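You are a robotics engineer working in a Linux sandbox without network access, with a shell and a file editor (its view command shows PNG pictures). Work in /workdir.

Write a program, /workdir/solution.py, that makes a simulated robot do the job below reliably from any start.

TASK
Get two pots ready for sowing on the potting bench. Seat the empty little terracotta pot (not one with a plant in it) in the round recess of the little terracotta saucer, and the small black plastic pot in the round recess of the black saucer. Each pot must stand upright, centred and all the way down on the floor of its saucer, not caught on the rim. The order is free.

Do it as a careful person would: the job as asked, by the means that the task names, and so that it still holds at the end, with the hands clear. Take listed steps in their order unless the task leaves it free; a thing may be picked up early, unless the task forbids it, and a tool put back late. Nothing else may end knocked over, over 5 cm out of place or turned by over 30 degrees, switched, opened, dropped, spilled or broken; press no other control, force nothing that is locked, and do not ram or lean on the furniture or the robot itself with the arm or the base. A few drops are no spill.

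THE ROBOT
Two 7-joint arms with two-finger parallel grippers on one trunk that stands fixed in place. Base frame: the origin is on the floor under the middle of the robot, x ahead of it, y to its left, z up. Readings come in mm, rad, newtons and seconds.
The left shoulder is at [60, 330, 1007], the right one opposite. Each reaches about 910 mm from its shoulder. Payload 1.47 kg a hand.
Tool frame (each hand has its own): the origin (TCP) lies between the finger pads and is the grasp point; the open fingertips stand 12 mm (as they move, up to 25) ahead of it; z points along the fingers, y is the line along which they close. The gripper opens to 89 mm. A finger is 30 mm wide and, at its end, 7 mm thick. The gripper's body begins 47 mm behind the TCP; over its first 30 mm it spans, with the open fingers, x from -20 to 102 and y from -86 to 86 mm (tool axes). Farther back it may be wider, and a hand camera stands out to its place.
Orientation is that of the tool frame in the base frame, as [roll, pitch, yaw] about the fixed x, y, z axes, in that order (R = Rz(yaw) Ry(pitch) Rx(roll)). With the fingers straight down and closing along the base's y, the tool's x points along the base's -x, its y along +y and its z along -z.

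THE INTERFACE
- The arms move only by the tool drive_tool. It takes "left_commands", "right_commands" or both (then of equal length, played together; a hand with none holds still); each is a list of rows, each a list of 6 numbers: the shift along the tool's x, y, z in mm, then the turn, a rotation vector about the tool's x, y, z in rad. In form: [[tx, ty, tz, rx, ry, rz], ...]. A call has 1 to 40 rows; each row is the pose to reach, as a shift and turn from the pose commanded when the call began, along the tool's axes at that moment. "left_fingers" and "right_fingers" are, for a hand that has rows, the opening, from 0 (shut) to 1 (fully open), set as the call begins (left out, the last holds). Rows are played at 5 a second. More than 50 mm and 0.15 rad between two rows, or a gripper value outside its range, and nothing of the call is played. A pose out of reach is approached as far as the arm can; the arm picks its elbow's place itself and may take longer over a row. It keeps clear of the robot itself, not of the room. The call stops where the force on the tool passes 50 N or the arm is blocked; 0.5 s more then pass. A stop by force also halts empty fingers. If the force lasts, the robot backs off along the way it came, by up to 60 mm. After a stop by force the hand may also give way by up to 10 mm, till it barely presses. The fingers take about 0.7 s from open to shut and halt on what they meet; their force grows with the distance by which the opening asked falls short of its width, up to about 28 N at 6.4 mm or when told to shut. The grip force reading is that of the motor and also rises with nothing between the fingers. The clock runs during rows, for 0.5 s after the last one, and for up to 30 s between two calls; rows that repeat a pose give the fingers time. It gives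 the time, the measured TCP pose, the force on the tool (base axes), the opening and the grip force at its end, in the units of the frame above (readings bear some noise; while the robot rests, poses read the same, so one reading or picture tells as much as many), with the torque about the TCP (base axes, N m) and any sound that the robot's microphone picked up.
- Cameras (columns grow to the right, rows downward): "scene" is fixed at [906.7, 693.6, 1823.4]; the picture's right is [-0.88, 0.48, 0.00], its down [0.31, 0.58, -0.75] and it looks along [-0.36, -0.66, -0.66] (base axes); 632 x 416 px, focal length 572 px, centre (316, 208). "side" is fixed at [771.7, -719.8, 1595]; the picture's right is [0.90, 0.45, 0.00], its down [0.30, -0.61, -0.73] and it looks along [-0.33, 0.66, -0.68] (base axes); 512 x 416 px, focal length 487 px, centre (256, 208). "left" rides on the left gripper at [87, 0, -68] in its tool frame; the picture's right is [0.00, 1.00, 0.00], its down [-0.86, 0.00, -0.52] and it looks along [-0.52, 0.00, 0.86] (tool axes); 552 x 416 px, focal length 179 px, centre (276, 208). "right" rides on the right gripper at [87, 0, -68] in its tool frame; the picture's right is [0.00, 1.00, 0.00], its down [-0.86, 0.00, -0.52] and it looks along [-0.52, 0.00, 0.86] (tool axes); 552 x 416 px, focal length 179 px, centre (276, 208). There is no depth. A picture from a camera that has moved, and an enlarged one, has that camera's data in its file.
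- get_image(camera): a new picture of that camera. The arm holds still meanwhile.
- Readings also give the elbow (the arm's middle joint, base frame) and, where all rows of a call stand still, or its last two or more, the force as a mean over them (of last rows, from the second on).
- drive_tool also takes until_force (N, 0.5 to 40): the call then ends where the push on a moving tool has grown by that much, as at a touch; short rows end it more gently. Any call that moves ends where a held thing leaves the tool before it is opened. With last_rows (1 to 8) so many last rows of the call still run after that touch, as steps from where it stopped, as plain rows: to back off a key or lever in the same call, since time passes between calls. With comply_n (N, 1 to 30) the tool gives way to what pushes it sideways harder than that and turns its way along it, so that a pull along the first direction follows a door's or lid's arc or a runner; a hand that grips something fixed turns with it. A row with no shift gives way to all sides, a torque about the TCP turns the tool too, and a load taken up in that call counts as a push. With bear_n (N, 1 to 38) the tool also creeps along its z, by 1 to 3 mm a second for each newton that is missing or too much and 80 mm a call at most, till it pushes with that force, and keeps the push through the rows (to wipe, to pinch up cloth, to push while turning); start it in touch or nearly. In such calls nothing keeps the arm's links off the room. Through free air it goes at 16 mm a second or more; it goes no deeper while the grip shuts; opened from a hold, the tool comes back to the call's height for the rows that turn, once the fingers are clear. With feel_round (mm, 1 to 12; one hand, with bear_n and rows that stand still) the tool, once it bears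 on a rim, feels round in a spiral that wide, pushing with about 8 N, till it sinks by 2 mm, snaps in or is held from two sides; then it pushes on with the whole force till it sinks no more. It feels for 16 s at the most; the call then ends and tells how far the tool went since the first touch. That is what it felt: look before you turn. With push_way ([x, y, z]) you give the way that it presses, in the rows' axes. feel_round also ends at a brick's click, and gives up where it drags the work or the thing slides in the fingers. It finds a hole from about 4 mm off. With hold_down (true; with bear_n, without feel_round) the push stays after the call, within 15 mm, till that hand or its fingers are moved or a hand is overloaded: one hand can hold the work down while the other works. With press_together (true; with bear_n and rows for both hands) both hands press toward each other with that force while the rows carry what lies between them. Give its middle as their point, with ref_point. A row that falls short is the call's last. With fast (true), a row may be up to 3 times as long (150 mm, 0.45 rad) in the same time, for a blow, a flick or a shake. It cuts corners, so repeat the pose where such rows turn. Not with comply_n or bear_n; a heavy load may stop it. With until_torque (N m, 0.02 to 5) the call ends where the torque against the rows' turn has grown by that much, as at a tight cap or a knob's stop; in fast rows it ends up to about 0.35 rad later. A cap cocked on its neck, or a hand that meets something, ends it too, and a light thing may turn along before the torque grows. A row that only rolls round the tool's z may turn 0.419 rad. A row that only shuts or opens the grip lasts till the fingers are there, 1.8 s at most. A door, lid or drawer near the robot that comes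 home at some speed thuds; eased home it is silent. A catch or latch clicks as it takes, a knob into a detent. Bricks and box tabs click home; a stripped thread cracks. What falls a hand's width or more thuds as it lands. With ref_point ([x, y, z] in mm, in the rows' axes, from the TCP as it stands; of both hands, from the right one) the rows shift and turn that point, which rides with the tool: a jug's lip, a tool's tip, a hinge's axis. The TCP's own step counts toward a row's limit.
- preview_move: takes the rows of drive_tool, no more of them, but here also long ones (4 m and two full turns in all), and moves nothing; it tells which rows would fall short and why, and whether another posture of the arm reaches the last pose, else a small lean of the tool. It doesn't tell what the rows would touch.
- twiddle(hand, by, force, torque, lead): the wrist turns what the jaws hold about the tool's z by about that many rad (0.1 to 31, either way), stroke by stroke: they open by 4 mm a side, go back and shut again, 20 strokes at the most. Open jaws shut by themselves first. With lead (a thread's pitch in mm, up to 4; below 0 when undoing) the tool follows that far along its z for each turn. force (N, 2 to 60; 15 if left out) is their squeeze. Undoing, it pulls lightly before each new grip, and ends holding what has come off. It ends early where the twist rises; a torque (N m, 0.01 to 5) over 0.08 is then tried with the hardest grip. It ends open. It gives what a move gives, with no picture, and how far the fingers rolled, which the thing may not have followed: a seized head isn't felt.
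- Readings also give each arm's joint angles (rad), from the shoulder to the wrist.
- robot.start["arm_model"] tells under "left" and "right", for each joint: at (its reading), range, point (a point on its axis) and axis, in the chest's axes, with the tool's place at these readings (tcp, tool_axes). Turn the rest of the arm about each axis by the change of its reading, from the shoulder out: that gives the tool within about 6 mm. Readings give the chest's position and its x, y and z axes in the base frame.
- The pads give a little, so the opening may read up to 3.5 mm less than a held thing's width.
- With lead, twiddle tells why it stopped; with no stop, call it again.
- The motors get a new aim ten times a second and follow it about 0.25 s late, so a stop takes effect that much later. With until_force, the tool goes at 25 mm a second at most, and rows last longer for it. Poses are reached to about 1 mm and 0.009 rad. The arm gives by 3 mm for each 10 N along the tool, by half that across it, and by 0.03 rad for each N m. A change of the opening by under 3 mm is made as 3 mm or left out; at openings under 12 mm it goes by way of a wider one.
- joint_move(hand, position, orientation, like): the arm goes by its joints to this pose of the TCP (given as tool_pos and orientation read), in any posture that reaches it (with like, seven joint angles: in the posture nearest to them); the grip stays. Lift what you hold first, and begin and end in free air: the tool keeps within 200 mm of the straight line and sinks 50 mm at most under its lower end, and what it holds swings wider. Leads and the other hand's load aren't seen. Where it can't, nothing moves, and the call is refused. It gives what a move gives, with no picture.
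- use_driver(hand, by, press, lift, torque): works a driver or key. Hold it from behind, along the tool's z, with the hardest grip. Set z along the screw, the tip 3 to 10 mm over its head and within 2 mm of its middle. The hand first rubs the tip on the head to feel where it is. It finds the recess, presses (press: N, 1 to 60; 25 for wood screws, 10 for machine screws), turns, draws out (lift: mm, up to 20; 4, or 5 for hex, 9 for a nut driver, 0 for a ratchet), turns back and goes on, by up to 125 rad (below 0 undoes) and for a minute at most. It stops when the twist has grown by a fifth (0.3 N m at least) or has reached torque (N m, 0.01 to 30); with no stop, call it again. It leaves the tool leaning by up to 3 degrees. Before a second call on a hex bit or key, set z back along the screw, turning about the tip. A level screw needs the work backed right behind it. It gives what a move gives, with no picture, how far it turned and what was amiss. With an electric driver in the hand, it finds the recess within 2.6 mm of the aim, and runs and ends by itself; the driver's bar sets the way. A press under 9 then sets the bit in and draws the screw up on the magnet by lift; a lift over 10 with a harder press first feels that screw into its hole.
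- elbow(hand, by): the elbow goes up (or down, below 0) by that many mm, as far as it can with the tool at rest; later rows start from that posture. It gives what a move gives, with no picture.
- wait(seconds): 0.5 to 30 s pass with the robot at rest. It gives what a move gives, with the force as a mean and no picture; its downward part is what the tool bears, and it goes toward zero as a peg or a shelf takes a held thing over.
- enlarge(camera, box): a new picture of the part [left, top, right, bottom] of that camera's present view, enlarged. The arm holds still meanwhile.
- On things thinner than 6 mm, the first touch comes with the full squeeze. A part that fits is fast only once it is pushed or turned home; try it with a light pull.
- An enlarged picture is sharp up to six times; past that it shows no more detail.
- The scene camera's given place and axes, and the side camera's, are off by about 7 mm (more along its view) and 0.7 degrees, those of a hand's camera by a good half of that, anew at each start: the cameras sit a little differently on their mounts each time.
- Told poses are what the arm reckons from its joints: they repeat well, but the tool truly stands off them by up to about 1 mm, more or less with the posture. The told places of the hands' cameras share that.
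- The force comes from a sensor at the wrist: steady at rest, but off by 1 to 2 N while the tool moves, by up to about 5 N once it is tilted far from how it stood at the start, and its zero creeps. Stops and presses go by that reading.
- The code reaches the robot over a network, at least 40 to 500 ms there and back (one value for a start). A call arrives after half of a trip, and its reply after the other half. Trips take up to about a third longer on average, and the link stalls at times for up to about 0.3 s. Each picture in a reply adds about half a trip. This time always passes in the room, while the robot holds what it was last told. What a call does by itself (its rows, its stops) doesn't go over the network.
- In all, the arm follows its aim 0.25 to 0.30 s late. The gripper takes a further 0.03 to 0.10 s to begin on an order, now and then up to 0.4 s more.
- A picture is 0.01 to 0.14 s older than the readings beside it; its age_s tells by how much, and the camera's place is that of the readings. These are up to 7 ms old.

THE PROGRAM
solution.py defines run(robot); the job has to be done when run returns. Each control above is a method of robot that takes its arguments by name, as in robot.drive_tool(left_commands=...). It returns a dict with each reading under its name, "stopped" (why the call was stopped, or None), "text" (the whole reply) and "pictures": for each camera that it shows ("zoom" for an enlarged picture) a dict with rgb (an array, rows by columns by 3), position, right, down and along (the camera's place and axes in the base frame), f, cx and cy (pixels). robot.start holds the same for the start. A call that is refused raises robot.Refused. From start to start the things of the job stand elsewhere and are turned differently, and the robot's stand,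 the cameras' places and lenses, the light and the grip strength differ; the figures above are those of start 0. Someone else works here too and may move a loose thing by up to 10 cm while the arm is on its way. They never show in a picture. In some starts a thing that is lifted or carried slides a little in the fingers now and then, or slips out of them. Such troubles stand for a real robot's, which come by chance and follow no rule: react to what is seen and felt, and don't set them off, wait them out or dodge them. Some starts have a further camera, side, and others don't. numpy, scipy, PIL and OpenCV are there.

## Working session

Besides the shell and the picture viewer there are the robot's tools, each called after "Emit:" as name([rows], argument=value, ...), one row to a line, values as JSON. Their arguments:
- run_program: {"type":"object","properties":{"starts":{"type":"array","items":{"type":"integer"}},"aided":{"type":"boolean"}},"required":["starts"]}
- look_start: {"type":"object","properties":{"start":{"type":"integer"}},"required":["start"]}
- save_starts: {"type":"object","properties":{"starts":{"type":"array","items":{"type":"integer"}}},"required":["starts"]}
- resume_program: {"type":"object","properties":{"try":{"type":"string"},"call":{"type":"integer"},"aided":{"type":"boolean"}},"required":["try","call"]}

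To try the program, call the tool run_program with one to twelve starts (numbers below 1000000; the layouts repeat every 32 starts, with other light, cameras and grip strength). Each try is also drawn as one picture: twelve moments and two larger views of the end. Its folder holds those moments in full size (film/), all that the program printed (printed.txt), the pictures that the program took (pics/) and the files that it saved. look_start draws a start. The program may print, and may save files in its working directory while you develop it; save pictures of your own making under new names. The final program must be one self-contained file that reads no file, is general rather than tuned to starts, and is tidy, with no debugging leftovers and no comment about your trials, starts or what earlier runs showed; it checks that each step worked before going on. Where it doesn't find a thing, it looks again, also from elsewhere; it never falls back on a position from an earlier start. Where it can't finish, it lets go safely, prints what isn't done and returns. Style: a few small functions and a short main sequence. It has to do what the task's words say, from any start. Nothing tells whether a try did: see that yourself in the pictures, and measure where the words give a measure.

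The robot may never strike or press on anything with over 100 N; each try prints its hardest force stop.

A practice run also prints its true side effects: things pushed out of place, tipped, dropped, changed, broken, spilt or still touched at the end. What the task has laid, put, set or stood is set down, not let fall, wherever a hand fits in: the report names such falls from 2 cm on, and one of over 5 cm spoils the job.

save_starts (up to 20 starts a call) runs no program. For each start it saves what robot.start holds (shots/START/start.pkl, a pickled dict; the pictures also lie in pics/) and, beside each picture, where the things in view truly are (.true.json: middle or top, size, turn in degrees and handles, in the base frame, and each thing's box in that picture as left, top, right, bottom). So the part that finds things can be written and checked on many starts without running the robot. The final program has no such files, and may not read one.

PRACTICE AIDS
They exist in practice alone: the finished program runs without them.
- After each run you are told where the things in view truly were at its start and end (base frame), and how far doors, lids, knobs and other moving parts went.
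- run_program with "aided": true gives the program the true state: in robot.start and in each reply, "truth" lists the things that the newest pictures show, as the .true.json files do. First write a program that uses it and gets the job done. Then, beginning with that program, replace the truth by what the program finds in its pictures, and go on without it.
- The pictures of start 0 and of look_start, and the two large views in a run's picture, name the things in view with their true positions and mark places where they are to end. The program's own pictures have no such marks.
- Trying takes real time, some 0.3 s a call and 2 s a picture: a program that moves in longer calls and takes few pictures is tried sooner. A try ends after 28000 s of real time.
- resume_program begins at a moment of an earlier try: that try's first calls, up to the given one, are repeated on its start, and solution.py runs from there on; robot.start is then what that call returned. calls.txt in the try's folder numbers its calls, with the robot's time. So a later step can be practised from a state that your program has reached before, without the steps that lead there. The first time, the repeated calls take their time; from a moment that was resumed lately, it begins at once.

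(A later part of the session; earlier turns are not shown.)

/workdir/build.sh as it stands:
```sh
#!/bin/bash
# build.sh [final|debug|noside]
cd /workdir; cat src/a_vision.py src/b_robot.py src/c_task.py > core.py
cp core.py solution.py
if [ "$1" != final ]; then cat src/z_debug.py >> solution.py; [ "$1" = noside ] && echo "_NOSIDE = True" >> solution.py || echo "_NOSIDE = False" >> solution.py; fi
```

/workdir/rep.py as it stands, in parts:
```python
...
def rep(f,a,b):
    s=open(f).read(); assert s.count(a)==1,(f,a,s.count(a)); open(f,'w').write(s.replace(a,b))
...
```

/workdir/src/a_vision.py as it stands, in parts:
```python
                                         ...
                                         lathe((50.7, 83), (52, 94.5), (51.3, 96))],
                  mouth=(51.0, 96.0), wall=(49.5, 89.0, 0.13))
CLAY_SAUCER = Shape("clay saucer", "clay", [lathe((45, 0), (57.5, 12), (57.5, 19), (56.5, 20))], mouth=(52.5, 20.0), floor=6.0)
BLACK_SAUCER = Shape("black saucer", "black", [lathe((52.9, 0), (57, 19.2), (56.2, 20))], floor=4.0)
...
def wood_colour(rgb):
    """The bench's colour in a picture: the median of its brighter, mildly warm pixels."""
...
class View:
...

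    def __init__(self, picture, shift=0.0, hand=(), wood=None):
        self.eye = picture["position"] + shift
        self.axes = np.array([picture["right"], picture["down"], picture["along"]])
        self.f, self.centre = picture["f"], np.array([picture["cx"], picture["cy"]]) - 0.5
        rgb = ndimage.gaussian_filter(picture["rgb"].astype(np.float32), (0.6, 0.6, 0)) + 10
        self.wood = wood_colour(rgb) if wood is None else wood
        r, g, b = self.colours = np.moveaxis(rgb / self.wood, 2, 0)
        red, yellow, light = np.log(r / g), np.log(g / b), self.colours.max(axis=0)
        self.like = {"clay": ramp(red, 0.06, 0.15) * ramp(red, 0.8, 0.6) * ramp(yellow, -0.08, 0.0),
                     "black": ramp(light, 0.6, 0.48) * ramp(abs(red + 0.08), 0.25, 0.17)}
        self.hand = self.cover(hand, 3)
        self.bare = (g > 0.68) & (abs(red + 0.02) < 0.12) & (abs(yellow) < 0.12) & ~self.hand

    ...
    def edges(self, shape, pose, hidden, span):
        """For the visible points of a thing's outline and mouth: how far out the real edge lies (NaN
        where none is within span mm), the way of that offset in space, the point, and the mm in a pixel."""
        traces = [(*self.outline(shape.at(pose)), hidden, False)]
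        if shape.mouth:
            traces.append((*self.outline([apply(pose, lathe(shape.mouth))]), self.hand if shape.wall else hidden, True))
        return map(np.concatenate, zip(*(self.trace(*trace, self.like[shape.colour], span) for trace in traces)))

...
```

```bash
cd /workdir && cat src/b_robot.py
```

```text
# ---------------------------------------------------------------- the robot

def glide(poses, step):
    """Rows along the poses, at most step mm apart, that start and end gently."""
    moves = [inv(a) @ b for a, b in zip(poses, poses[1:])]
    run = np.r_[0, np.cumsum([max(norm(m[:3, 3]) / step, norm(turn_of(m)) / 0.11, 1e-6) for m in moves])]
    count = int(run[-1]) + 3
    pace = np.minimum(np.minimum(np.arange(1, count + 1), np.arange(count, 0, -1)), 3)
    rows = []
    for at in np.cumsum(pace) / pace.sum() * run[-1]:
        k = min(np.searchsorted(run, at), len(moves)) - 1
        part = (at - run[k]) / (run[k + 1] - run[k])
        rows.append(poses[k] @ frame(part * moves[k][:3, 3], part * turn_of(moves[k])))
    return rows + rows[-1:]


def take_picture(robot, camera):
    return robot.get_image(camera=camera)["pictures"][camera]


class Arm:
    def __init__(self, robot, side):
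        self.robot, self.side = robot, side
        start = robot.start
        model = start["arm_model"][side]
        joint, tool_axes = np.array(model["point"]), np.array(model["tool_axes"])
        wrist = tool_axes @ (joint[5] - model["tcp"])
        self.shoulder = start["chest position"] + joint[1] @ start["chest axes"]
        self.length = norm(joint[3] - joint[1]) + norm(joint[5] - joint[3])
        self.wrist_back, self.wrist_aside = -wrist[2], norm(wrist[:2])
        self.roll_sign = np.sign(tool_axes[2] @ model["axis"][6])
        self.camera_errors = [(np.zeros(3), 1e-6)]
        self.read(start)

    def read(self, readings):
        turn = Rotation.from_euler("xyz", readings[self.side + "_orientation"])
        self.pose = frame(readings[self.side + "_tool_pos"], turn.as_rotvec())
        self.opening = readings[self.side + "_opening"]
        self.elbow = np.array(readings[self.side + "_elbow"])
        self.last_joint = readings[self.side + "_joint angles"][6]

    def pointing(self, position, way, roll=0.0):
        """The tool pose with its fingers along way; at roll 0 its x points away from the shoulder."""
        z = way / norm(way)
        y = np.cross(z, position - self.shoulder)
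        y /= norm(y)
        pose = frame(position)
        pose[:3, :3] = np.c_[np.cross(y, z), y, z]
        return pose @ frame(turn=roll * UP)

    def posture(self, pose):
        """The shoulder-to-wrist distance and the wrist roll that a tool pose takes."""
        plain = self.pointing(pose[:3, 3], pose[:3, 2])
        wrist = apply(plain, np.array([-self.wrist_aside, 0, -self.wrist_back]))
        return norm(wrist - self.shoulder), np.arctan2(pose[:3, 0] @ plain[:3, 1], pose[:3, 0] @ plain[:3, 0])

    def roll(self):
        return np.unwrap([self.roll_sign * self.last_joint, self.posture(self.pose)[1]])[1]

    def body(self):
        """Blocks round the whole arm, for what it hides from the fixed cameras."""
        cube = slab(((-50, 50), (-50, 50), -50), ((-50, 50), (-50, 50), 50))
        joints = [self.shoulder, self.elbow, apply(self.pose, -self.wrist_back * UP), apply(self.pose, -100 * UP)]
        return [np.r_[a + cube, b + cube] for a, b in zip(joints, joints[1:])] + self.hand()

    def hand(self):
        return [apply(self.pose, part) for part in hand_parts(self.opening)]

    def play(self, poses, opening=None, **options):
        """Drive through the poses, one a row. Returns why the arm stopped early, or None."""
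        if opening is not None:
            options[self.side + "_fingers"] = opening / OPEN
        for first in range(0, len(poses), 40):
            moves = [inv(self.pose) @ pose for pose in poses[first:first + 40]]
            options[self.side + "_commands"] = [np.r_[m[:3, 3], turn_of(m)].round(4).tolist() for m in moves]
            reply = self.robot.drive_tool(**options)
            self.read(reply)
            if reply["stopped"]:
                return reply["stopped"]
        return None

    def move(self, *poses, step=35, **options):
        """Go through the poses, and check that the last one was reached."""
        stopped = self.play(glide([self.pose, *poses], step), **options)
        short = inv(self.pose) @ poses[-1]
        if stopped or norm(short[:3, 3]) > 6 or norm(turn_of(short)) > 0.06:
            raise Setback(f"the {self.side} arm did not get there: {stopped or 'out of reach'}")

    def set_fingers(self, opening):
        self.play([self.pose] * 4, opening)

    def travel(self, goal):
        """Take the empty hand to a pose through the air, rolling the wrist within its range."""
        start, rolls = self.pose, (self.roll(), self.posture(goal)[1])
        arch = min(0.25 * apart(start, goal) + 25 * abs(rolls[1] - rolls[0]), 70)
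        poses = []
        for t in np.linspace(0, 1, 13)[1:]:
            mix = (1 - t) * start + t * goal
            pose = self.pointing(mix[:3, 3], mix[:3, 2], (1 - t) * rolls[0] + t * rolls[1])
            spare = np.clip(self.length - 25 - self.posture(pose)[0], 0, arch)
            lift = min(spare * np.sqrt(abs(np.sin(np.pi * t))), max(CRUISE - pose[2, 3], 0))
            poses.append(frame(lift * UP) @ pose)
        self.move(*poses, opening=OPEN)

    def park(self):
        """Draw the hand back to its own side, from where its camera overlooks the bench."""
        side = np.sign(self.shoulder[1])
        goal = self.pointing(self.shoulder + [250, 170 * side, 200], np.array([0.2, -0.2 * side, -1]), -1.6 * side)
        if norm(self.pose[:3, 3] - goal[:3, 3]) > 30:
            self.travel(goal)

    def view(self, picture):
        """The hand camera's picture, corrected for how the camera sits, which the open fingers show."""
        pose = self.pose
        if self.opening > OPEN - 1.5:
            knuckles = apply(pose, slab(((-30, -15), (-200, 200), 0), ((-30, -15), (-200, 200), -60)))
            seen, share = fit(FINGERTIPS, pose, [View(picture)], (6, 6, 1e-4), [knuckles])
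            self.camera_errors.append(((inv(pose) @ seen)[:3, 3], share ** 12))
        errors, weights = zip(*self.camera_errors)
        return View(picture, -pose[:3, :3] @ np.average(errors, axis=0, weights=weights), self.hand())

    def look(self):
        return self.view(take_picture(self.robot, self.side))


class Cell:
    """The arms, the newest views, and where the things were last seen."""

    def __init__(self, robot):
        self.robot = robot
        self.arms = [Arm(robot, "left"), Arm(robot, "right")]
        self.where = {}
        pictures = robot.start["pictures"]
        self.fixed = [camera for camera in ("scene", "side") if camera in pictures]
        self.views = [self.fixed_view(pictures[camera]) for camera in self.fixed]
        self.views += [arm.view(pictures[arm.side]) for arm in self.arms]

    def fixed_view(self, picture):
        return View(picture, hand=[part for arm in self.arms for part in arm.body()])

    def refresh(self, *arms):
        """New views from the fixed cameras and, last, from these hands."""
        self.views = [self.fixed_view(take_picture(self.robot, camera)) for camera in self.fixed]
        self.views += [arm.look() for arm in arms]

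    def others(self, shape):
        """The parts of the things that may hide this one or blend with it."""
        return [part for other, pose in self.where.items()
                if other is not shape and (other.wall or other.colour == shape.colour) for part in other.at(pose)]

    def is_clear(self, points):
        """Whether some view shows bare bench through each of the points."""
        return np.any([sample(view.bare, view.project(points)) > 0.5 for view in self.views], axis=0)
```

```bash
cd /workdir && cat src/c_task.py; cat src/z_debug.py
```

```text
# ---------------------------------------------------------------- finding the things

def grid(low, high, step):
    x, y = np.mgrid[low[0]:high[0]:step, low[1]:high[1]:step]
    return np.dstack([x, y, np.full(x.shape, BENCH)])


def search(shape, views, spots, others, blur=1):
    """The spot where the views together speak most for the shape, and how strongly."""
    flat = spots.reshape(-1, 3)
    scores = [matches(shape, np.eye(4), flat, view, others).reshape(spots.shape[:2]) for view in views]
    evidence = sum(ndimage.maximum_filter(s, blur) - UNSURE + 0.1 * s for s in scores).ravel()
    return frame(flat[evidence.argmax()]), evidence.max()


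def around(pose, radius):
    return grid(pose[:2, 3] - radius, pose[:2, 3] + radius + 1, 3)


def survey(cell, held=None):
    """Place every thing roughly from the newest views. Returns the things that were not found."""
    for shape in THINGS:
        if shape is not held:
            pots = [] if shape.wall else [part for pot in JOBS if pot in cell.where for part in pot.at(cell.where[pot])]
            found = [search(shape, cell.views, grid(*WORKSPACE, 6), pots, blur=5)]
            if shape in cell.where:
                found.append(search(shape, cell.views, around(cell.where[shape], 21), cell.others(shape), blur=9))
            cell.where[shape], evidence = max(found, key=lambda option: option[1])
            if evidence < 0.3:
                del cell.where[shape]
    return [shape for shape in THINGS if shape not in cell.where]


def find_things(cell, wanted):
    """Survey the bench, and look from elsewhere for as long as a wanted thing is missing."""
    lookouts = [(arm, offset) for offset in ([440, -200], [440, 120]) for arm in cell.arms]
    while missing := [shape for shape in survey(cell) if shape in wanted]:
        if not lookouts:
            raise Setback(f"the {missing[0].name} is not to be seen")
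        arm, (ahead, out) = lookouts.pop(0)
        for other in cell.arms:
            other.park()
        spot = arm.shoulder + [ahead, out * np.sign(arm.shoulder[1]), 150]
        arm.travel(arm.pointing(spot, -UP))
        earlier = cell.views[len(cell.fixed):]
        cell.refresh(arm)
        cell.views += earlier


def measure(cell, shape, view):
    """The exact pose of a thing that stands near where it is believed, from a hand's view, or None."""
    others, spots = cell.others(shape), around(cell.where[shape], 36)
    if JOBS.get(shape) in cell.where and apart(cell.where[shape], seat_of(cell, shape)) < 40:
        spots[..., 2] = seat_of(cell, shape)[2, 3]
    guess, evidence = search(shape, [view], spots, others)
    pose, share = fit(shape, guess, [view], (10, 2, 0.003), others)
    if shape.wall:
        leaning, better = fit(shape, guess, [view], (10, 8, 0.2), others)
        if tilt_of(leaning) > 0.08 and better > share + 0.1:
            pose, share = leaning, better
    if evidence < 0.1 or share < 0.6:
        return None
    cell.where[shape] = pose
    return pose


def measure_held(cell, arm, pot, held, view):
    """How the pot sits in the hand now, as its pose in the tool frame."""
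    pose, share = fit(pot, arm.pose @ held, [view], (6, 6, 0.1), cell.others(pot), (16, 12, 8, 5, 3, 2, 2))
    slid = apply(inv(arm.pose) @ pose, pot.height * UP) - apply(held, pot.height * UP)
    if share < 0.55 or norm(slid) > 22:
        raise Setback(f"the {pot.name} is no longer firmly in the hand")
    cell.where[pot] = pose
    return inv(arm.pose) @ pose


# ---------------------------------------------------------------- planning

@dataclass
class Plan:
    arm: Arm
    grip: np.ndarray        # the tool in the pot's frame, at the wall that the pot's x points to
    pick: np.ndarray        # the tool's pose at the pick
    cost: float


def grip_on(pot, pitch, flipped):
    """A pinch on the pot's wall, with the fingers along the wall and pitched about their closing line."""
    radius, height, slope = pot.wall
    down_the_wall = frame([radius, 0, height], [0, np.pi + slope, 0])
    return down_the_wall @ frame(turn=UP * (np.pi / 2 if flipped else -np.pi / 2)) @ frame(turn=[0, pitch, 0])


def hover(tool):
    return tool @ frame(-HOVER * UP)


def strain(arm, tool):
    """How awkward a tool pose is for the arm; 100 or more is out of reach."""
    stretch, roll = arm.posture(tool)
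    spare = arm.length - stretch
    return (2 * ramp(spare, 130, 15) ** 2 + 4 * ramp(stretch, 340, 200) + 2 * ramp(abs(roll), 1.7, 2.4)
            + 100 * (spare < 15 or abs(roll) > 2.4))


def crowding(cell, pot, tool):
    """How near the hand comes to the bench, the other pot or anything else at a tool pose."""
    points = apply(tool, HAND_POINTS)
    cost = 0.15 * (~cell.is_clear(points)).sum() + 100 * (points[:, 2].min() < BENCH + 15)
    for other in JOBS:
        if other is not pot and other in cell.where:
            local = apply(inv(cell.where[other]), points)
            gap = np.maximum(norm(local[:, :2], axis=1) - 55, local[:, 2] - other.height).min()
            cost += 8 * ramp(gap, 35, 0) ** 2
    return cost


def best_side(cell, arm, pot, pose, grip):
    """The cost and the tool pose of the best way round a pot at this pose, for this arm and grip."""
    options = []
    for azimuth in np.linspace(0, 2 * np.pi, 24, endpoint=False):
        tool = pose @ frame(turn=azimuth * UP) @ grip
        cost = max(strain(arm, t) for t in (tool, hover(tool), frame(CARRY * UP) @ tool))
        if cost < 100:
            outward = (pose[:3, 3] - arm.shoulder) / norm(pose[:3, 3] - arm.shoulder)
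            cost += crowding(cell, pot, tool) + 0.02 * (tool[:3, 3] - pose[:3, 3]) @ outward + 1
        options.append((cost, tool))
    return min(options, key=lambda option: option[0])


def plan_grip(cell, pot, goal):
    """The best arm and pinch for taking the pot from where it is to the goal."""
    plans = []
    for arm in cell.arms:
        for pitch in (0, -0.2, 0.25, 0.5, 0.7):
            for flipped in (False, True):
                grip = grip_on(pot, pitch, flipped)
                cost, pick = best_side(cell, arm, pot, cell.where[pot], grip)
                cost += best_side(cell, arm, pot, goal, grip)[0] + 5 * abs(pitch) + 8 * max(-pitch, 0)
                cost += 0.15 * abs(arm.posture(pick)[1] - arm.roll()) + 0.001 * apart(arm.pose, pick)
                plans.append(Plan(arm, grip, pick, cost))
    return min(plans, key=lambda plan: plan.cost)


def lift_needed(where, pot, spots):
    """How high the pot's foot has to be carried at these spots: low, unless the other pot is there."""
    lift = np.full(spots.shape[:-1], CARRY)
    for other in JOBS:
        if other is not pot and other in where:
            distance = norm(spots[..., :2] - apply(where[other], UP * other.height / 2)[:2], axis=-1)
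            lift += other.height * ramp(distance, 132, 118)
    return lift


def route(cell, where, pot, goal, arm=None):
    """The cost and the spots of the best way for the pot: over bare bench and round other things."""
    spots = grid(*WORKSPACE, 10)
    ends = [norm(spots[..., :2] - pose[:2, 3], axis=2) for pose in (where[pot], goal)]
    clear = ndimage.binary_closing(cell.is_clear(spots)) | (np.minimum(*ends) < 70)
    toll = 1 + 8 * ramp(10 * ndimage.distance_transform_edt(clear), 85, 20) ** 2
    toll += 0.4 * (ndimage.maximum_filter(lift_needed(where, pot, spots), 3) - CARRY)
    if arm:
        farthest = max(norm(pose[:2, 3] - arm.shoulder[:2]) for pose in (where[pot], goal))
        toll += 20 * ramp(norm(spots[..., :2] - arm.shoulder[:2], axis=2) - max(farthest, 680), 5, 30)
    toll[[0, -1]] = toll[:, [0, -1]] = 1e4
    toll, width = toll.ravel(), spots.shape[1]
    steps = {1: 1.0, width: 1.0, width - 1: 2 ** 0.5, width + 1: 2 ** 0.5}
    graph = sparse.diags([5 * size * (toll[k:] + toll[:-k]) for k, size in steps.items()], list(steps))
    cost, onward = dijkstra(graph.tocsr(), directed=False, indices=ends[1].argmin(), return_predecessors=True)
    cells = [ends[0].argmin()]
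    while onward[cells[-1]] >= 0:
        cells.append(onward[cells[-1]])
    return cost[cells[0]], ndimage.uniform_filter1d(spots.reshape(-1, 3)[cells], 5, axis=0, mode="nearest")


def seat_of(cell, pot):
    """The pose of the pot when it stands in its saucer."""
    return frame(cell.where[JOBS[pot]][:3, 3] + JOBS[pot].floor * UP)


def next_pot(cell, todo):
    """A pot that only needs checking, else the one to move first so that both have a clear way."""
    def order_cost(first):
        if apart(cell.where[first], seat_of(cell, first)) < 30:
            return -1 / min(apart(arm.pose, cell.where[first]) for arm in cell.arms)
        where, total = dict(cell.where), 0.0
        for pot in sorted(todo, key=lambda other: other is not first):
            total += route(cell, where, pot, seat_of(cell, pot))[0]
            where[pot] = seat_of(cell, pot)
        return total
    return min(todo, key=order_cost)


# ---------------------------------------------------------------- the steps

def approach(cell, pot):
    """Hold a hand over the pot and measure it; follow it if it has been moved meanwhile."""
    for _ in range(4):
        expected = cell.where[pot]
        plan = plan_grip(cell, pot, seat_of(cell, pot))
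        if plan.cost >= 100:
            raise Setback(f"the {pot.name} or its saucer is out of reach")
        for arm in cell.arms:
            if arm is not plan.arm:
                arm.park()
        plan.arm.travel(hover(plan.pick))
        cell.refresh(plan.arm)
        view = cell.views[-1]
        find_things(cell, (pot, JOBS[pot]))
        if view is cell.views[-1] and measure(cell, pot, view) is not None and apart(cell.where[pot], expected) < 30:
            return plan
    raise Setback(f"the {pot.name} could not be measured")


def is_seated(cell, pot):
    """Whether the newest hand view shows the pot upright and centred on its saucer's floor."""
    saucer, view = JOBS[pot], cell.views[-1]
    if apart(cell.where[pot], cell.where[saucer]) > 40:
        return False
    found = [measure(cell, shape, view) for shape in (saucer, pot, saucer, pot)]
    if found[-2] is None or found[-1] is None:
        return False
    pose, seat = cell.where[pot], seat_of(cell, pot)
    return apart(pose, seat) < CENTRED and abs(pose[2, 3] - seat[2, 3]) < 6 and tilt_of(pose) < 0.05


def pinch_pose(pot_pose, grip, tool):
    """The tool pose that makes this grip on the pot at the side nearest to the given tool pose."""
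    x, y, _ = apply(inv(pot_pose), tool[:3, 3])
    return pot_pose @ frame(turn=np.arctan2(y, x) * UP) @ grip


def pick_up(cell, pot, plan):
    """Pinch the pot's wall and lift it. Returns the pot's pose in the tool frame."""
    arm = plan.arm
    tool = pinch_pose(cell.where[pot], plan.grip, plan.pick)
    arm.move(hover(tool), opening=AJAR)
    arm.move(tool, step=10, until_force=6)
    pose, share = fit(pot, cell.where[pot], [arm.look()], (5, 2, 0.01), cell.others(pot))
    if share < 0.55:
        raise Setback(f"the {pot.name} is not between the fingers")
    arm.move(pinch_pose(pose, plan.grip, tool))
    arm.set_fingers(0)
    held = inv(arm.pose) @ pose
    arm.move(frame((BENCH + CARRY - pose[2, 3]) * UP) @ arm.pose, step=10)
    return measure_held(cell, arm, pot, held, arm.look())


def upright(pose, position, turn=0.0):
    """The pot's pose straightened, turned about the vertical and put at a position."""
    axis = np.cross(pose[:3, 2], UP)
    result = frame(turn=turn * UP) @ frame(turn=axis / max(norm(axis), 1e-9) * tilt_of(pose)) @ pose
    result[:3, 3] = position
    return result


def carry(cell, arm, pot, held, goal):
    """Take the held pot, upright and low, to above the goal."""
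    start, grip = arm.pose @ held, inv(held)
    place = best_side(cell, arm, pot, upright(start, goal[:3, 3]), grip)[1]
    bearing = np.unwrap([np.arctan2(*(pose[1::-1, 3] - arm.shoulder[1::-1])) for pose in (arm.pose, place)])
    about = bearing[1] - bearing[0] + arm.roll() - arm.posture(place)[1]
    turn = np.unwrap([about, turn_of(place @ held @ inv(upright(start, goal[:3, 3])))[2]])[1]
    spots = np.r_[[start[:3, 3]], route(cell, cell.where, pot, goal, arm)[1][2:-2], [goal[:3, 3]]]
    spots[:, 2] = BENCH + lift_needed(cell.where, pot, spots)
    turns = np.linspace(0, turn, len(spots))
    arm.move(*(upright(start, spot, angle) @ grip for spot, angle in zip(spots, turns)), step=22)


def line_up(cell, arm, pot, held):
    """Bring the held pot right above its saucer's middle. Returns how it sits in the hand then."""
    saucer = JOBS[pot]
    for _ in range(8):
        seat, pose = seat_of(cell, pot), arm.pose @ held
        if apart(pose, seat) > 40:
            carry(cell, arm, pot, held, seat)
        else:
            arm.move(upright(pose, seat[:3, 3] + (CARRY - saucer.floor) * UP) @ inv(held), step=10)
        view = arm.look()
        held = measure_held(cell, arm, pot, held, view)
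        if measure(cell, saucer, view) is None:
            cell.refresh(arm)
            if saucer in survey(cell, pot):
                raise Setback(f"the {saucer.name} is not to be seen")
            continue
        held = measure_held(cell, arm, pot, held, view)
        if apart(cell.where[pot], seat_of(cell, pot)) < 2.5 and tilt_of(cell.where[pot]) < 0.025:
            return held
    raise Setback(f"the {pot.name} could not be lined up with its saucer")


def touch_down(arm, depth):
    """Lower the hand slowly until what it holds bears on something. Returns whether it did."""
    start = arm.pose
    return arm.play([frame(-down * UP) @ start for down in np.arange(1, depth, 1.2)], until_force=3) is not None


def release(arm):
    arm.set_fingers(AJAR)
    arm.move(hover(arm.pose), step=15)


def seat(cell, pot, plan):
    """Move the pot into its saucer and let go of it there."""
    arm = plan.arm
    held = line_up(cell, arm, pot, pick_up(cell, pot, plan))
    goal = seat_of(cell, pot)[:3, 3]
    arm.move(upright(arm.pose @ held, goal + 8 * UP) @ inv(held), step=8, until_force=5)
    held = measure_held(cell, arm, pot, held, arm.look())
    arm.move(upright(arm.pose @ held, goal + 5 * UP) @ inv(held), step=4)
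    if not touch_down(arm, 16) or (arm.pose @ held)[2, 3] > goal[2] + 5:
        raise Setback(f"the {pot.name} did not come down on its saucer's floor")
    release(arm)


def let_go(cell):
    """Set down whatever is held, and draw the hands up from the bench."""
    for arm in cell.arms:
        if arm.opening < AJAR / 2:
            touch_down(arm, 40)
        if arm.opening < OPEN - 5:
            arm.set_fingers(AJAR)
            arm.play(glide([arm.pose, hover(arm.pose)], 15))


def run(robot):
    cell, seated = Cell(robot), set()
    for _ in range(ROUNDS):
        todo = [pot for pot in JOBS if pot not in seated]
        if not todo:
            break
        try:
            if any(shape not in cell.where for shape in THINGS):
                find_things(cell, THINGS)
            pot = next_pot(cell, todo)
            plan = approach(cell, pot)
            if is_seated(cell, pot):
                seated.add(pot)
            else:
                seated.clear()
                seat(cell, pot, plan)
        except (Setback, robot.Refused) as trouble:
            print("Looking again:", trouble)
            let_go(cell)
            cell.refresh(*cell.arms)
            cell.where = {}
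    for arm in cell.arms:
        arm.park()
    for pot, saucer in JOBS.items():
        print(f"The {pot.name} is {'' if pot in seated else 'NOT '}seated in the {saucer.name}.")


# ================= DEBUG
import pickle as _pk, traceback as _tb, time as _time
np.set_printoptions(precision=1, suppress=True, linewidth=200)
_NAMES = {'little clay pot': 'clay pot', 'small plastic plant pot': 'black pot', 'little clay saucer': 'clay saucer', 'black saucer': 'black saucer'}
_TR = {}; _LOG = []; _NOW = [0]
def _note(r):
    for t in r.get('truth') or []:
        if 'top' in t and t['name'] in ('clay saucer', 'black saucer'): _TR[t['name']] = (np.array(t['top'][:2] + [890.]), 0)
        elif t['name'] in _NAMES and 'centre' in t: _TR[_NAMES[t['name']]] = (np.array(t['centre']), t.get('tilt'))
    _NOW[0] = r.get('time', _NOW[0])
class _Rob:
    def __init__(s, r):
        s.r = r; s.start = dict(r.start); s.Refused = r.Refused; s.n = 0; _note(r.start); _LOG.append(('start', {}, r.start))
        if _NOSIDE: s.start['pictures'] = {k: v for k, v in r.start['pictures'].items() if k != 'side'}
    def __getattr__(s, name):
        def f(**k):
            r = getattr(s.r, name)(**k); s.n += 1; _note(r); _LOG.append((name, k, r))
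            if name == 'drive_tool':
                h = 'left' if 'left_commands' in k else 'right'
                if r['stopped'] or 'sound' in r['text'] or h + '_fingers' in k and len(k[h + '_commands']) == 4 or r[h + '_opening'] < 20:
                    print(f"   #{s.n} {r['time']} {h} n{len(k[h+'_commands'])} {r[h+'_tool_pos']} F{r[h+'_force']} op{r[h+'_opening']} {r['stopped'] or ''}", [l for l in r['text'].split('\n') if not l.startswith(('left', 'right', 'chest', 'time', 'stopped'))] or '')
            return r
        return f
def _err(shape, pose):
    if pose is None: return 'None'
    mid = apply(pose, UP * shape.height / 2); t = _TR.get(shape.name)
    return f"{pose[:3,3]} tilt {np.degrees(tilt_of(pose)):.1f}" + (f" ERR {mid - t[0]} truetilt {t[1]}" if t else '')
_SH = [0]
def _wrap(name, show):
    g = globals(); f = g[name]
    def w(*a, **k):
        r = f(*a, **k); m = show(r, *a, **k)
        if m: print(f"[{len(_LOG)-1}] {name}", m)
        return r
    g[name] = w
_wrap('fit', lambda r, *a, **k: _SH.append(round(float(r[1]), 2)))
_wrap('search', lambda r, *a, **k: _SH.append(round(float(r[1]), 2)))
_wrap('measure', lambda r, c, s, v, *a: f"{s.name} {_err(s, r)} {_SH[-3 if s.wall else -2:]}")
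_wrap('measure_held', lambda r, c, arm, s, h, v: f"{s.name} {_err(s, c.where[s])} rim in tool {apply(r, UP*s.height)} {_SH[-1]}")
_wrap('survey', lambda r, c, *a: ' '.join(f"{s.name}{p[:2,3].astype(int)}" for s, p in c.where.items()) + f" {_SH[-4:]}")
_wrap('plan_grip', lambda r, c, s, g: f"{s.name} {r.arm.side} cost {r.cost:.1f} posture {np.array(r.arm.posture(r.pick))} pitch {np.degrees(np.arcsin(r.grip[1,2])):.0f} cam {np.average([e for e,w in r.arm.camera_errors],axis=0,weights=[w for e,w in r.arm.camera_errors])}")
_wrap('is_seated', lambda r, c, s: f"{s.name} {r} off {c.where[s][:3,3]-seat_of(c,s)[:3,3]}")
_run = run
def run(robot):
    try: _run(_Rob(robot))
    except Exception: print(_tb.format_exc()); raise
    finally: _pk.dump(_LOG, open('log.pkl', 'wb'))
```

```bash
cd /workdir && cat rep.py ds.py t1.py show.py && python - <<'E'
from rep import *
rep(A,", mouth=(52.5, 20.0), floor=6.0)",", floor=6.0)")
rep(A,"mouth=(51.0, 96.0)","mouth=(50.6, 96.0)")
rep(A,"def __init__(self, picture, shift=0.0, hand=(), wood=None):","def __init__(self, picture, shift=0.0, hand=()):")
rep(A,"""        self.wood = wood_colour(rgb) if wood is None else wood
        r, g, b = self.colours = np.moveaxis(rgb / self.wood, 2, 0)""","""        r, g, b = self.colours = np.moveaxis(rgb / wood_colour(rgb), 2, 0)""")
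rep(A,"self.hand if shape.wall else hidden, True","self.hand, True")
E
./build.sh debug; grep -n "wood" *.py | grep -v "^core\|^solution" | head
```

```text
A='/workdir/src/a_vision.py';B='/workdir/src/b_robot.py';C='/workdir/src/c_task.py';Z='/workdir/src/z_debug.py'
def rep(f,a,b):
    s=open(f).read(); assert s.count(a)==1,(f,a,s.count(a)); open(f,'w').write(s.replace(a,b))
def repfn(f,start,end,b):
    s=open(f).read(); i=s.index(start); j=s.index(end,i+1) if end else len(s); open(f,'w').write(s[:i]+b+s[j:])
"""dataset of hand pictures with truth from logged runs"""
import sys,pickle,glob,importlib
import core; from core import *
from mont import mont
np.set_printoptions(precision=1,suppress=True,linewidth=200)
NAMES={'little clay pot':CLAY_POT,'small plastic plant pot':BLACK_POT}
class R: pass
def cases(run):
    L=pickle.load(open(run+'/log.pkl','rb')); r=R(); r.start=L[0][2]
    arms={s:Arm(r,s) for s in('left','right')}; TR={}
    def note(rep):
        fresh=set()
        for t in rep.get('truth') or []:
            if 'top' in t and t['name'] in('clay saucer','black saucer'):
                s=CLAY_SAUCER if t['name'][0]=='c' else BLACK_SAUCER; TR[s]=(np.array(t['top'][:2]+[890.]),0); fresh.add(s)
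            elif t['name'] in NAMES: TR[NAMES[t['name']]]=(np.array(t['centre']),t.get('tilt',0)); fresh.add(NAMES[t['name']])
        return fresh
    note(r.start)
    for s,a in arms.items(): a.view(r.start['pictures'][s])
    for i,(n,k,rep) in enumerate(L[1:],1):
        fresh=note(rep)
        if n=='drive_tool':
            for s,a in arms.items():
                if s+'_commands' in k: a.read(rep)
        if n=='get_image' and k['camera'] in arms:
            a=arms[k['camera']]; pic=rep['pictures'][a.side]; v=a.view(pic); v.rgb=pic['rgb']; v.pic=pic
            yield i,a,v,dict(TR),fresh
def tpose(shape,TR): return frame(TR[shape][0]-UP*shape.height/2)
def overlay(v,shape,pose,others,z=3,size=420,span=2):
    hid=v.hand|v.cover(others,3); off,way,P,grain=v.edges(shape,pose,hid,span)
    q=v.project(P); a=v.project(apply(pose,shape.parts[-1])); b=np.r_[a,v.project(apply(pose,shape.parts[0]))]
    c=(b.min(0)+b.max(0))/2; z=size/((b.max(0)-b.min(0)).max()+24)
    M=np.array([[z,0,size/2-z*c[0]],[0,z,size/2-z*c[1]]]); im=cv2.warpAffine(v.rgb[:,:,::-1].copy(),M,(size,size),flags=cv2.INTER_CUBIC)
    e=v.project(P+np.nan_to_num(off)[:,None]*way)
    for p,pe,o,g in zip(q,e,off,grain):
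        f=lambda x:tuple(np.round((M@np.r_[x,1])*8).astype(int))
        if np.isnan(o): cv2.circle(im,f(p),8,(0,0,255),-1,16,3)
        else: cv2.circle(im,f(pe),8,(0,255,0) if abs(o)<2*np.hypot(.4,.6*g) else (255,0,0),-1,16,3)
    return im
from ds import *
want={26:CLAY_POT,28:CLAY_POT,40:CLAY_POT,104:CLAY_POT,65:BLACK_POT,68:BLACK_POT,238:BLACK_POT,30:CLAY_SAUCER};ims=[]
for i,a,v,TR,fr in cases('runs/005_start0'):
    if i in want:
        s=want[i]; oth=[p for o in TR if o is not s and (o.wall or o.colour==s.colour) for p in o.at(tpose(o,TR))]
        p,q=fit(s,tpose(s,TR),[v],(6,6,.1 if s.wall else .003),oth)
        print(i,s.name,apply(p,UP*s.height/2)-TR[s][0],np.degrees(tilt_of(p)).round(1),TR[s][1],round(q,2),v.wood)
        ims.append(overlay(v,s,p,oth,span=4))
cv2.imwrite('v/a.png',mont(ims,4))
import sys,pickle,cv2,numpy as np
from mont import mont
L=pickle.load(open(sys.argv[1]+'/log.pkl','rb')); ims=[]
for a in sys.argv[2:]:
    n,k,r=L[int(a)]; im=list(r['pictures'].values())[0]['rgb'][:,:,::-1].copy(); cv2.putText(im,a,(5,25),0,.8,(0,255,255),2); ims.append(im)
cv2.imwrite('v/a.png',mont(ims,3))
t1.py:7:        print(i,s.name,apply(p,UP*s.height/2)-TR[s][0],np.degrees(tilt_of(p)).round(1),TR[s][1],round(q,2),v.wood)
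t_fp.py:15:        x=(c['rgb'][m]+10.)/v.wood; r=np.log(x[:,0]/x[:,1]); y=np.log(x[:,1]/x[:,2])
```

Emit:
run_program(starts=[1,2,4,7], aided=true)

```text
start 1: the program ran to its end; ended at 183 s after 117 calls; force stops 0; side effects: none; picture: runs/006_start1/film.png
truly, at the start (base frame, mm): little clay pot middle [327.0, 443.0, 930.0], turned -4.0 degrees; clay saucer top [716.0, 273.0, 886.0], turned 33.0 degrees; small plastic plant pot middle [669.0, 536.0, 928.0], turned 24.0 degrees; black saucer top [419.0, 306.0, 884.0], turned -42.0 degrees; black saucer middle [419.0, 306.0, 890.0], turned -42.0 degrees; yellow bowl of vinegar middle [381.0, 706.0, 910.0], turned 45.0 degrees; funnel middle [579.0, 677.0, 942.0], turned -45.0 degrees; plant food pump middle [418.0, 842.0, 1114.0], slid to -0.0 (shut 0.0, open 13.0); white measuring bowl middle [149.0, 700.0, 906.0], turned 45.0 degrees; liquid plant food middle [430.0, 854.0, 985.0], turned 45.0 degrees
truly, at the end (base frame, mm): little clay pot middle [716.0, 275.0, 936.0], turned -136.0 degrees; clay saucer top [716.0, 273.0, 886.0], turned 33.0 degrees; small plastic plant pot middle [420.0, 306.0, 932.0], turned -81.0 degrees; black saucer top [419.0, 306.0, 884.0], turned -42.0 degrees; plant food pump middle [418.0, 842.0, 1114.0], slid to -0.0 (shut 0.0, open 13.0); yellow bowl of vinegar middle [381.0, 706.0, 910.0], turned 45.0 degrees; black saucer middle [419.0, 306.0, 890.0], turned -42.0 degrees; white measuring bowl middle [149.0, 700.0, 906.0], turned 45.0 degrees; funnel middle [579.0, 677.0, 942.0], turned -45.0 degrees; liquid plant food middle [430.0, 854.0, 985.0], turned 45.0 degrees
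truly, parts that move: plant food pump slides from 0 (shut) to 13 (open) mm: -0 at the start, -0 to -0 on the way, -0 at the end; left potting bench drawer slides from 0 (shut) to 385 (open) mm: 0 at the start, 0 to 0 on the way, 0 at the end; right potting bench drawer slides from 0 (shut) to 385 (open) mm: 0 at the start, 0 to 0 on the way, 0 at the end
 911.4] tilt 0.3 ERR [-1.7  0.2 -2.6] truetilt 1 rim in tool [ 0.1 50.1  1. ] 0.88
[102] measure black saucer [418.5 306.2 877.9] tilt 0.0 ERR [-0.5  0.2 -2.1] truetilt 0 [0.35, 0.97]
[102] measure_held black pot [418.7 306.2 911.5] tilt 0.4 ERR [-1.6  0.3 -2.5] truetilt 1 rim in tool [ 0.2 49.9  0.9] 0.89
   #103 162.1 left n6 [409.7, 355.2, 978.5] F[-0.1, 0.1, -0.3] op10.4  
[104] measure_held black pot [418.1 306.6 889.7] tilt 0.4 ERR [-1.8 -0.7 -2.3] truetilt 1 rim in tool [-0.  50.4  1. ] 0.92
   #105 163.8 left n4 [409.8, 355.0, 976.1] F[0.1, 0.1, -0.4] op10.4  
   #106 166.1 left n13 [409.8, 355.3, 970.0] F[-0.1, 0.1, 0.4] op10.4 stopped in row 8 (left hand): the force on the tool changed by as much as was asked; the commanded pose now lies on the row's line, as far along as the tool got 
   #107 167.7 left n4 [409.8, 355.3, 970.0] F[0.1, 0.2, 0.4] op44.0  
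[108] plan_grip black pot left cost 0.7 posture [327.3  -0.4] pitch 0 cam [-3.6  2.8 -2.8]
[112] survey clay pot[709 271] black pot[430 300] clay saucer[714 258] black saucer[418 300] [0.87, 0.88, 1.0, 1.06]
[112] measure black pot [419.1 307.3 883.2] tilt 0.0 ERR [-0.9  1.3 -0.8] truetilt 0 [0.19, 0.81, 0.84]
[112] measure black saucer [419.  306.1 879.4] tilt 0.0 ERR [-0.   0.1 -0.6] truetilt 0 [0.23, 0.82]
[112] measure black pot [419.  307.2 883.2] tilt 0.0 ERR [-0.9  1.2 -0.8] truetilt 0 [0.21, 0.81, 0.84]
[112] measure black saucer [419.  306.1 879.4] tilt 0.0 ERR [-0.   0.1 -0.6] truetilt 0 [0.23, 0.82]
[112] measure black pot [419.  307.2 883.2] tilt 0.0 ERR [-0.9  1.2 -0.8] truetilt 0 [0.21, 0.81, 0.85]
[112] is_seated black pot True off [ 0.1  1.1 -0.2]
[112] plan_grip clay pot left cost 1.2 posture [523.9  -1.7] pitch 0 cam [-3.6  2.8 -2.8]
[116] survey clay pot[709 274] black pot[430 288] clay saucer[714 270] black saucer[421 300] [1.0, 1.24, 0.57, 0.59]
[116] measure clay pot [715.8 274.4 884.1] tilt 0.0 ERR [-0.1 -0.6 -1.4] truetilt 0 [0.34, 1.0, 1.0]
[116] measure clay saucer [715.  273.4 879.7] tilt 0.0 ERR [-1.   0.4 -0.3] truetilt 0 [0.4, 0.95]
[116] measure clay pot [715.9 274.4 884.1] tilt 0.0 ERR [-0.1 -0.6 -1.4] truetilt 0 [0.34, 1.0, 0.99]
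[116] measure clay saucer [715.  273.4 879.7] tilt 0.0 ERR [-1.   0.4 -0.3] truetilt 0 [0.4, 0.95]
[116] measure clay pot [715.9 274.4 884.1] tilt 0.0 ERR [-0.1 -0.6 -1.4] truetilt 0 [0.34, 1.0, 0.99]
[116] is_seated clay pot True off [ 0.9  1.  -1.6]
The clay pot is seated in the clay saucer.
The black pot is seated in the black saucer.

start 2: the program ran to its end; ended at 201 s after 99 calls; force stops 0; side effects: none; picture: runs/006_start2/film.png
truly, at the start (base frame, mm): little clay pot middle [553.0, 41.0, 930.0], turned 136.0 degrees; clay saucer top [613.0, -396.0, 886.0], turned -64.0 degrees; small plastic plant pot middle [698.0, -33.0, 928.0], turned -89.0 degrees; black saucer top [706.0, -223.0, 884.0], turned -31.0 degrees; white measuring bowl middle [600.0, 290.0, 906.0], turned 0.0 degrees; little clay saucer middle [613.0, -396.0, 890.0], turned -64.0 degrees
truly, at the end (base frame, mm): little clay pot middle [612.0, -395.0, 936.0], turned 63.0 degrees; clay saucer top [613.0, -396.0, 886.0], turned -64.0 degrees; small plastic plant pot middle [705.0, -224.0, 932.0], turned -103.0 degrees; black saucer top [706.0, -223.0, 884.0], turned -31.0 degrees; scrubbing brush middle [599.0, 503.0, 922.0], turned -70.0 degrees
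truly, parts that move: left potting bench drawer slides from 0 (shut) to 385 (open) mm: 0 at the start, 0 to 0 on the way, 0 at the end; right potting bench drawer slides from 0 (shut) to 385 (open) mm: 0 at the start, 0 to 0 on the way, 0 at the end; plant food pump slides from 0 (shut) to 13 (open) mm: -0 at the start, -0 to -0 on the way, -0 at the end
 [ 0.1  1.5 -0.3] truetilt 1 rim in tool [ 0.  49.5  4.5] 0.98
[84] measure clay saucer [ 613.  -393.1  880.6] tilt 0.0 ERR [-0.   2.9  0.6] truetilt 0 [0.42, 0.96]
[84] measure_held clay pot [ 612.6 -392.7  913.9] tilt 0.2 ERR [ 0.6  1.2 -0.6] truetilt 1 rim in tool [-0.2 49.8  4.9] 0.97
   #85 169.6 right n6 [564.7, -382.4, 990.1] F[0.2, 0.1, -3.0] op11.6  
[86] measure_held clay pot [ 612.9 -393.2  894.8] tilt 0.1 ERR [ 1.   1.7 -0.7] truetilt 1 rim in tool [-0.1 49.7  4.6] 1.0
   #87 172.1 right n4 [564.4, -382.1, 987.3] F[-0.2, 0.3, -2.9] op11.6  
   #88 174.8 right n13 [564.7, -382.3, 980.8] F[-0.1, 0.2, -1.9] op11.6 stopped in row 9 (right hand): the force on the tool changed by as much as was asked; the commanded pose now lies on the row's line, as far along as the tool got 
   #89 176.9 right n4 [564.8, -382.4, 980.9] F[0.2, 0.1, -0.3] op44.4  
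[90] plan_grip clay pot right cost 1.6 posture [465.4  -0.8] pitch 0 cam [0.2 1.1 5.3]
[94] survey clay pot[ 612 -393] black pot[ 710 -218] clay saucer[ 618 -393] black saucer[ 709 -219] [1.12, 1.15, 0.97, 1.03]
[94] measure clay pot [ 612.4 -393.4  885.9] tilt 0.0 ERR [0.4 1.5 0.4] truetilt 0 [0.41, 1.0, 1.0]
[94] measure clay saucer [ 614.  -392.9  880. ] tilt 0.0 ERR [ 1.   3.1 -0. ] truetilt 0 [0.41, 0.88]
[94] measure clay pot [ 612.4 -393.4  885.9] tilt 0.0 ERR [0.4 1.5 0.4] truetilt 0 [0.42, 1.0, 0.99]
[94] measure clay saucer [ 614.  -392.9  880. ] tilt 0.0 ERR [ 1.   3.1 -0. ] truetilt 0 [0.4, 0.88]
[94] measure clay pot [ 612.4 -393.4  885.9] tilt 0.0 ERR [0.4 1.5 0.4] truetilt 0 [0.42, 1.0, 0.99]
[94] is_seated clay pot True off [-1.5 -0.5 -0.1]
[94] plan_grip black pot right cost 1.5 posture [540.9  -1.7] pitch 0 cam [0.2 0.9 5.2]
[98] survey clay pot[ 612 -384] black pot[ 710 -221] clay saucer[ 616 -389] black saucer[ 709 -219] [0.75, 0.78, 1.34, 1.41]
[98] measure black pot [ 705.4 -221.7  885.5] tilt 0.0 ERR [0.4 2.3 1.5] truetilt 0 [0.47, 0.94, 0.98]
[98] measure black saucer [ 707.2 -222.1  879.5] tilt 0.0 ERR [ 1.2  0.9 -0.5] truetilt 0 [0.42, 0.98]
[98] measure black pot [ 705.4 -221.8  885.5] tilt 0.0 ERR [0.4 2.2 1.5] truetilt 0 [0.47, 0.94, 0.98]
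[98] measure black saucer [ 707.2 -222.1  879.5] tilt 0.0 ERR [ 1.2  0.9 -0.5] truetilt 0 [0.42, 0.98]
[98] measure black pot [ 705.4 -221.8  885.5] tilt 0.0 ERR [0.4 2.2 1.5] truetilt 0 [0.47, 0.94, 0.98]
[98] is_seated black pot True off [-1.8  0.3  2. ]
The clay pot is seated in the clay saucer.
The black pot is seated in the black saucer.

start 4: the program ran to its end; ended at 255 s after 234 calls; force stops 0; side effects: none; picture: runs/006_start4/film.png
truly, at the start (base frame, mm): little clay pot middle [686.0, 90.0, 930.0], turned -51.0 degrees; clay saucer top [591.0, -221.0, 886.0], turned -77.0 degrees; small plastic plant pot middle [778.0, -282.0, 928.0], turned 122.0 degrees; black saucer top [826.0, -69.0, 884.0], turned -179.0 degrees; little clay saucer middle [591.0, -221.0, 890.0], turned -77.0 degrees
truly, at the end (base frame, mm): little clay pot middle [591.0, -219.0, 936.0], turned -66.0 degrees; clay saucer top [591.0, -221.0, 886.0], turned -76.0 degrees; small plastic plant pot middle [824.0, -68.0, 932.0], turned 132.0 degrees; black saucer top [826.0, -69.0, 884.0], turned -179.0 degrees; scrubbing brush middle [599.0, 553.0, 922.0], turned -70.0 degrees
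truly, parts that move: left potting bench drawer slides from 0 (shut) to 385 (open) mm: 0 at the start, 0 to 0 on the way, 0 at the end; plant food pump slides from 0 (shut) to 13 (open) mm: -0 at the start, -0 to -0 on the way, -0 at the end; right potting bench drawer slides from 0 (shut) to 385 (open) mm: 0 at the start, 0 to 0 on the way, 0 at the end
 -1.4  0.1] truetilt 3 rim in tool [ 9.  47.2  0.4] 0.94
[198] measure black saucer None [0.16, 0.0]
[201] survey clay pot[ 604 -237] black pot[828 -70] clay saucer[ 584 -227] black saucer[825 -70] [0.54, 0.56, 0.91, 0.94]
   #202 223.7 right n4 [778.4, -61.5, 1002.6] F[0.4, 0.5, -0.5] op9.6  
[203] measure_held black pot [824.3 -70.4 912.9] tilt 0.4 ERR [ 0.3 -0.7 -0.1] truetilt 3 rim in tool [ 8.9 46.5  0.1] 0.95
[203] measure black saucer None [0.15, 0.0]
[206] survey clay pot[ 607 -234] black pot[824 -70] clay saucer[ 587 -224] black saucer[828 -67] [0.52, 0.54, 0.93, 1.0]
   #207 226.6 right n4 [782.0, -58.3, 1002.7] F[0.4, 0.8, -0.8] op9.6  
[208] measure_held black pot [828.6 -68.1 913.1] tilt 0.3 ERR [ 0.5 -0.8  0.1] truetilt 3 rim in tool [ 9.2 46.9  0.5] 0.94
[208] measure black saucer None [0.16, 0.0]
[211] survey clay pot[ 604 -234] black pot[828 -68] clay saucer[ 587 -227] black saucer[825 -70] [0.53, 0.54, 0.88, 0.94]
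   #212 229.5 right n4 [778.7, -61.4, 1002.3] F[0.7, 0.8, -0.9] op9.6  
[213] measure_held black pot [824.6 -70.9 912.5] tilt 0.5 ERR [ 1.  -1.6 -0.5] truetilt 3 rim in tool [ 9.5 47.   0.6] 0.95
[213] measure black saucer None [0.15, 0.0]
[216] survey clay pot[ 607 -234] black pot[824 -70] clay saucer[ 587 -224] black saucer[828 -70] [0.51, 0.53, 0.93, 0.98]
   #217 232.3 right n4 [781.1, -61.5, 1002.9] F[0.2, 0.8, -0.8] op9.6  
[218] measure_held black pot [828.3 -71.6 913.2] tilt 0.4 ERR [ 1.1 -1.3 -0.8] truetilt 3 rim in tool [ 8.9 47.3  0.7] 0.94
[218] measure black saucer None [0.16, 0.0]
[221] survey clay pot[ 604 -237] black pot[828 -71] clay saucer[ 584 -227] black saucer[825 -70] [0.52, 0.53, 0.93, 0.95]
   #222 235.1 right n4 [779.0, -61.3, 1002.9] F[-0.1, 0.9, -0.5] op9.6  
[223] measure_held black pot [825.5 -70.7 912.7] tilt 0.3 ERR [ 1.7 -1.6 -0.3] truetilt 3 rim in tool [ 9.2 47.3  1. ] 0.93
[223] measure black saucer None [0.14, 0.0]
[226] survey clay pot[ 604 -237] black pot[825 -70] clay saucer[ 584 -227] black saucer[828 -70] [0.51, 0.54, 0.92, 0.98]
Looking again: the black pot could not be lined up with its saucer
   #227 242.4 right n33 [779.0, -61.0, 975.4] F[0.4, 0.6, 0.9] op9.6 stopped in row 27 (right hand): the force on the tool changed by as much as was asked; the commanded pose now lies on the row's line, as far along as the tool got 
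   #228 244.1 right n4 [779.0, -61.0, 975.4] F[0.4, 0.7, 0.3] op43.7  
The clay pot is NOT seated in the clay saucer.
The black pot is NOT seated in the black saucer.

start 7: the program ran to its end; ended at 242 s after 187 calls; force stops 0; side effects: none; picture: runs/006_start7/film.png
truly, at the start (base frame, mm): little clay pot middle [719.0, 149.0, 930.0], turned 151.0 degrees; clay saucer top [744.0, -360.0, 886.0], turned -69.0 degrees; small plastic plant pot middle [665.0, -163.0, 928.0], turned -71.0 degrees; black saucer top [703.0, -22.0, 884.0], turned -176.0 degrees; scrubbing brush middle [599.0, 553.0, 922.0], turned -70.0 degrees; white measuring bowl middle [600.0, 340.0, 906.0], turned 0.0 degrees; black saucer middle [703.0, -22.0, 890.0], turned -176.0 degrees
truly, at the end (base frame, mm): little clay pot middle [744.0, -358.0, 936.0], turned 137.0 degrees; clay saucer top [744.0, -360.0, 886.0], turned -69.0 degrees; small plastic plant pot middle [703.0, -21.0, 932.0], turned -38.0 degrees; black saucer top [703.0, -22.0, 884.0], turned -176.0 degrees; scrubbing brush middle [599.0, 553.0, 922.0], turned -70.0 degrees
truly, parts that move: left potting bench drawer slides from 0 (shut) to 385 (open) mm: 0 at the start, 0 to 0 on the way, 0 at the end; plant food pump slides from 0 (shut) to 13 (open) mm: -0 at the start, -0 to -0 on the way, -0 at the end; right potting bench drawer slides from 0 (shut) to 385 (open) mm: 0 at the start, 0 to 0 on the way, 0 at the end
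uetilt 0 [0.49, 0.95, 0.97]
[166] measure black saucer [703.1 -22.8 879.7] tilt 0.0 ERR [ 0.1 -0.8 -0.3] truetilt 0 [0.29, 0.81]
[166] measure black pot [700.6 -23.  883.6] tilt 0.0 ERR [-0.4  0.  -0.4] truetilt 0 [0.49, 0.95, 0.97]
[166] is_seated black pot False off [-2.5 -0.2 -0.1]
   #167 206.7 right n4 [640.3, -23.0, 1039.9] F[-0.2, -0.2, 0.2] op44.5  
   #171 213.9 right n4 [653.3, -9.6, 972.1] F[-0.2, -0.3, 0.0] op9.7  
   #172 216.0 right n7 [653.0, -10.5, 1002.3] F[-0.3, -0.3, -1.0] op9.7  
[173] measure_held black pot [705.6 -23.1 915.8] tilt 4.0 ERR [ 0.6 -1.4 -2.3] truetilt 4 rim in tool [ 7.  49.5 -1.7] 0.85
   #174 217.6 right n4 [654.8, -14.8, 1002.6] F[-0.2, -0.1, -0.7] op9.7  
[175] measure_held black pot [704.2 -22.6 913.4] tilt 0.4 ERR [ 0.9 -1.7 -1.6] truetilt 3 rim in tool [ 6.8 49.4 -1.5] 0.84
[175] measure black saucer [702.9 -23.1 879.6] tilt 0.0 ERR [-0.1 -1.1 -0.4] truetilt 0 [0.3, 0.98]
[175] measure_held black pot [704.  -22.5 913.5] tilt 0.3 ERR [ 0.8 -1.6 -1.5] truetilt 3 rim in tool [ 6.8 49.4 -1.6] 0.85
   #176 219.8 right n6 [654.2, -14.8, 980.3] F[-0.2, -0.3, -0.9] op9.7  
[177] measure_held black pot [701.6 -22.2 892.1] tilt 0.4 ERR [-0.1 -1.2 -0.9] truetilt 2 rim in tool [ 7.3 48.7 -2.7] 0.89
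   #178 221.7 right n5 [654.9, -15.6, 976.2] F[-0.1, -0.2, -0.9] op9.7  
   #179 223.6 right n13 [654.8, -15.6, 972.5] F[-0.3, -0.2, 0.9] op9.7 stopped in row 7 (right hand): the force on the tool changed by as much as was asked; the commanded pose now lies on the row's line, as far along as the tool got 
   #180 225.5 right n4 [654.8, -15.6, 972.6] F[-0.2, -0.1, 0.1] op43.5  
[181] plan_grip black pot right cost 3.8 posture [595.3  -1.7] pitch 0 cam [11.2 -1.1 -4.9]
[185] survey clay pot[ 746 -359] black pot[704 -16] clay saucer[ 739 -359] black saucer[711 -20] [0.75, 0.82, 1.16, 1.16]
[185] measure black pot [702.1 -20.7 883.3] tilt 0.1 ERR [-0.8  0.3 -0.7] truetilt 0 [0.48, 0.94, 0.97]
[185] measure black saucer [703.2 -22.3 879.6] tilt 0.0 ERR [ 0.2 -0.3 -0.4] truetilt 0 [0.24, 0.79]
[185] measure black pot [702.2 -20.7 883.3] tilt 0.1 ERR [-0.8  0.3 -0.7] truetilt 0 [0.47, 0.94, 0.99]
[185] measure black saucer [703.2 -22.3 879.6] tilt 0.0 ERR [ 0.2 -0.3 -0.4] truetilt 0 [0.25, 0.79]
[185] measure black pot [702.2 -20.7 883.3] tilt 0.1 ERR [-0.8  0.3 -0.7] truetilt 0 [0.47, 0.94, 0.98]
[185] is_seated black pot True off [-1.   1.6 -0.4]
The clay pot is NOT seated in the clay saucer.
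The black pot is seated in the black saucer.
```

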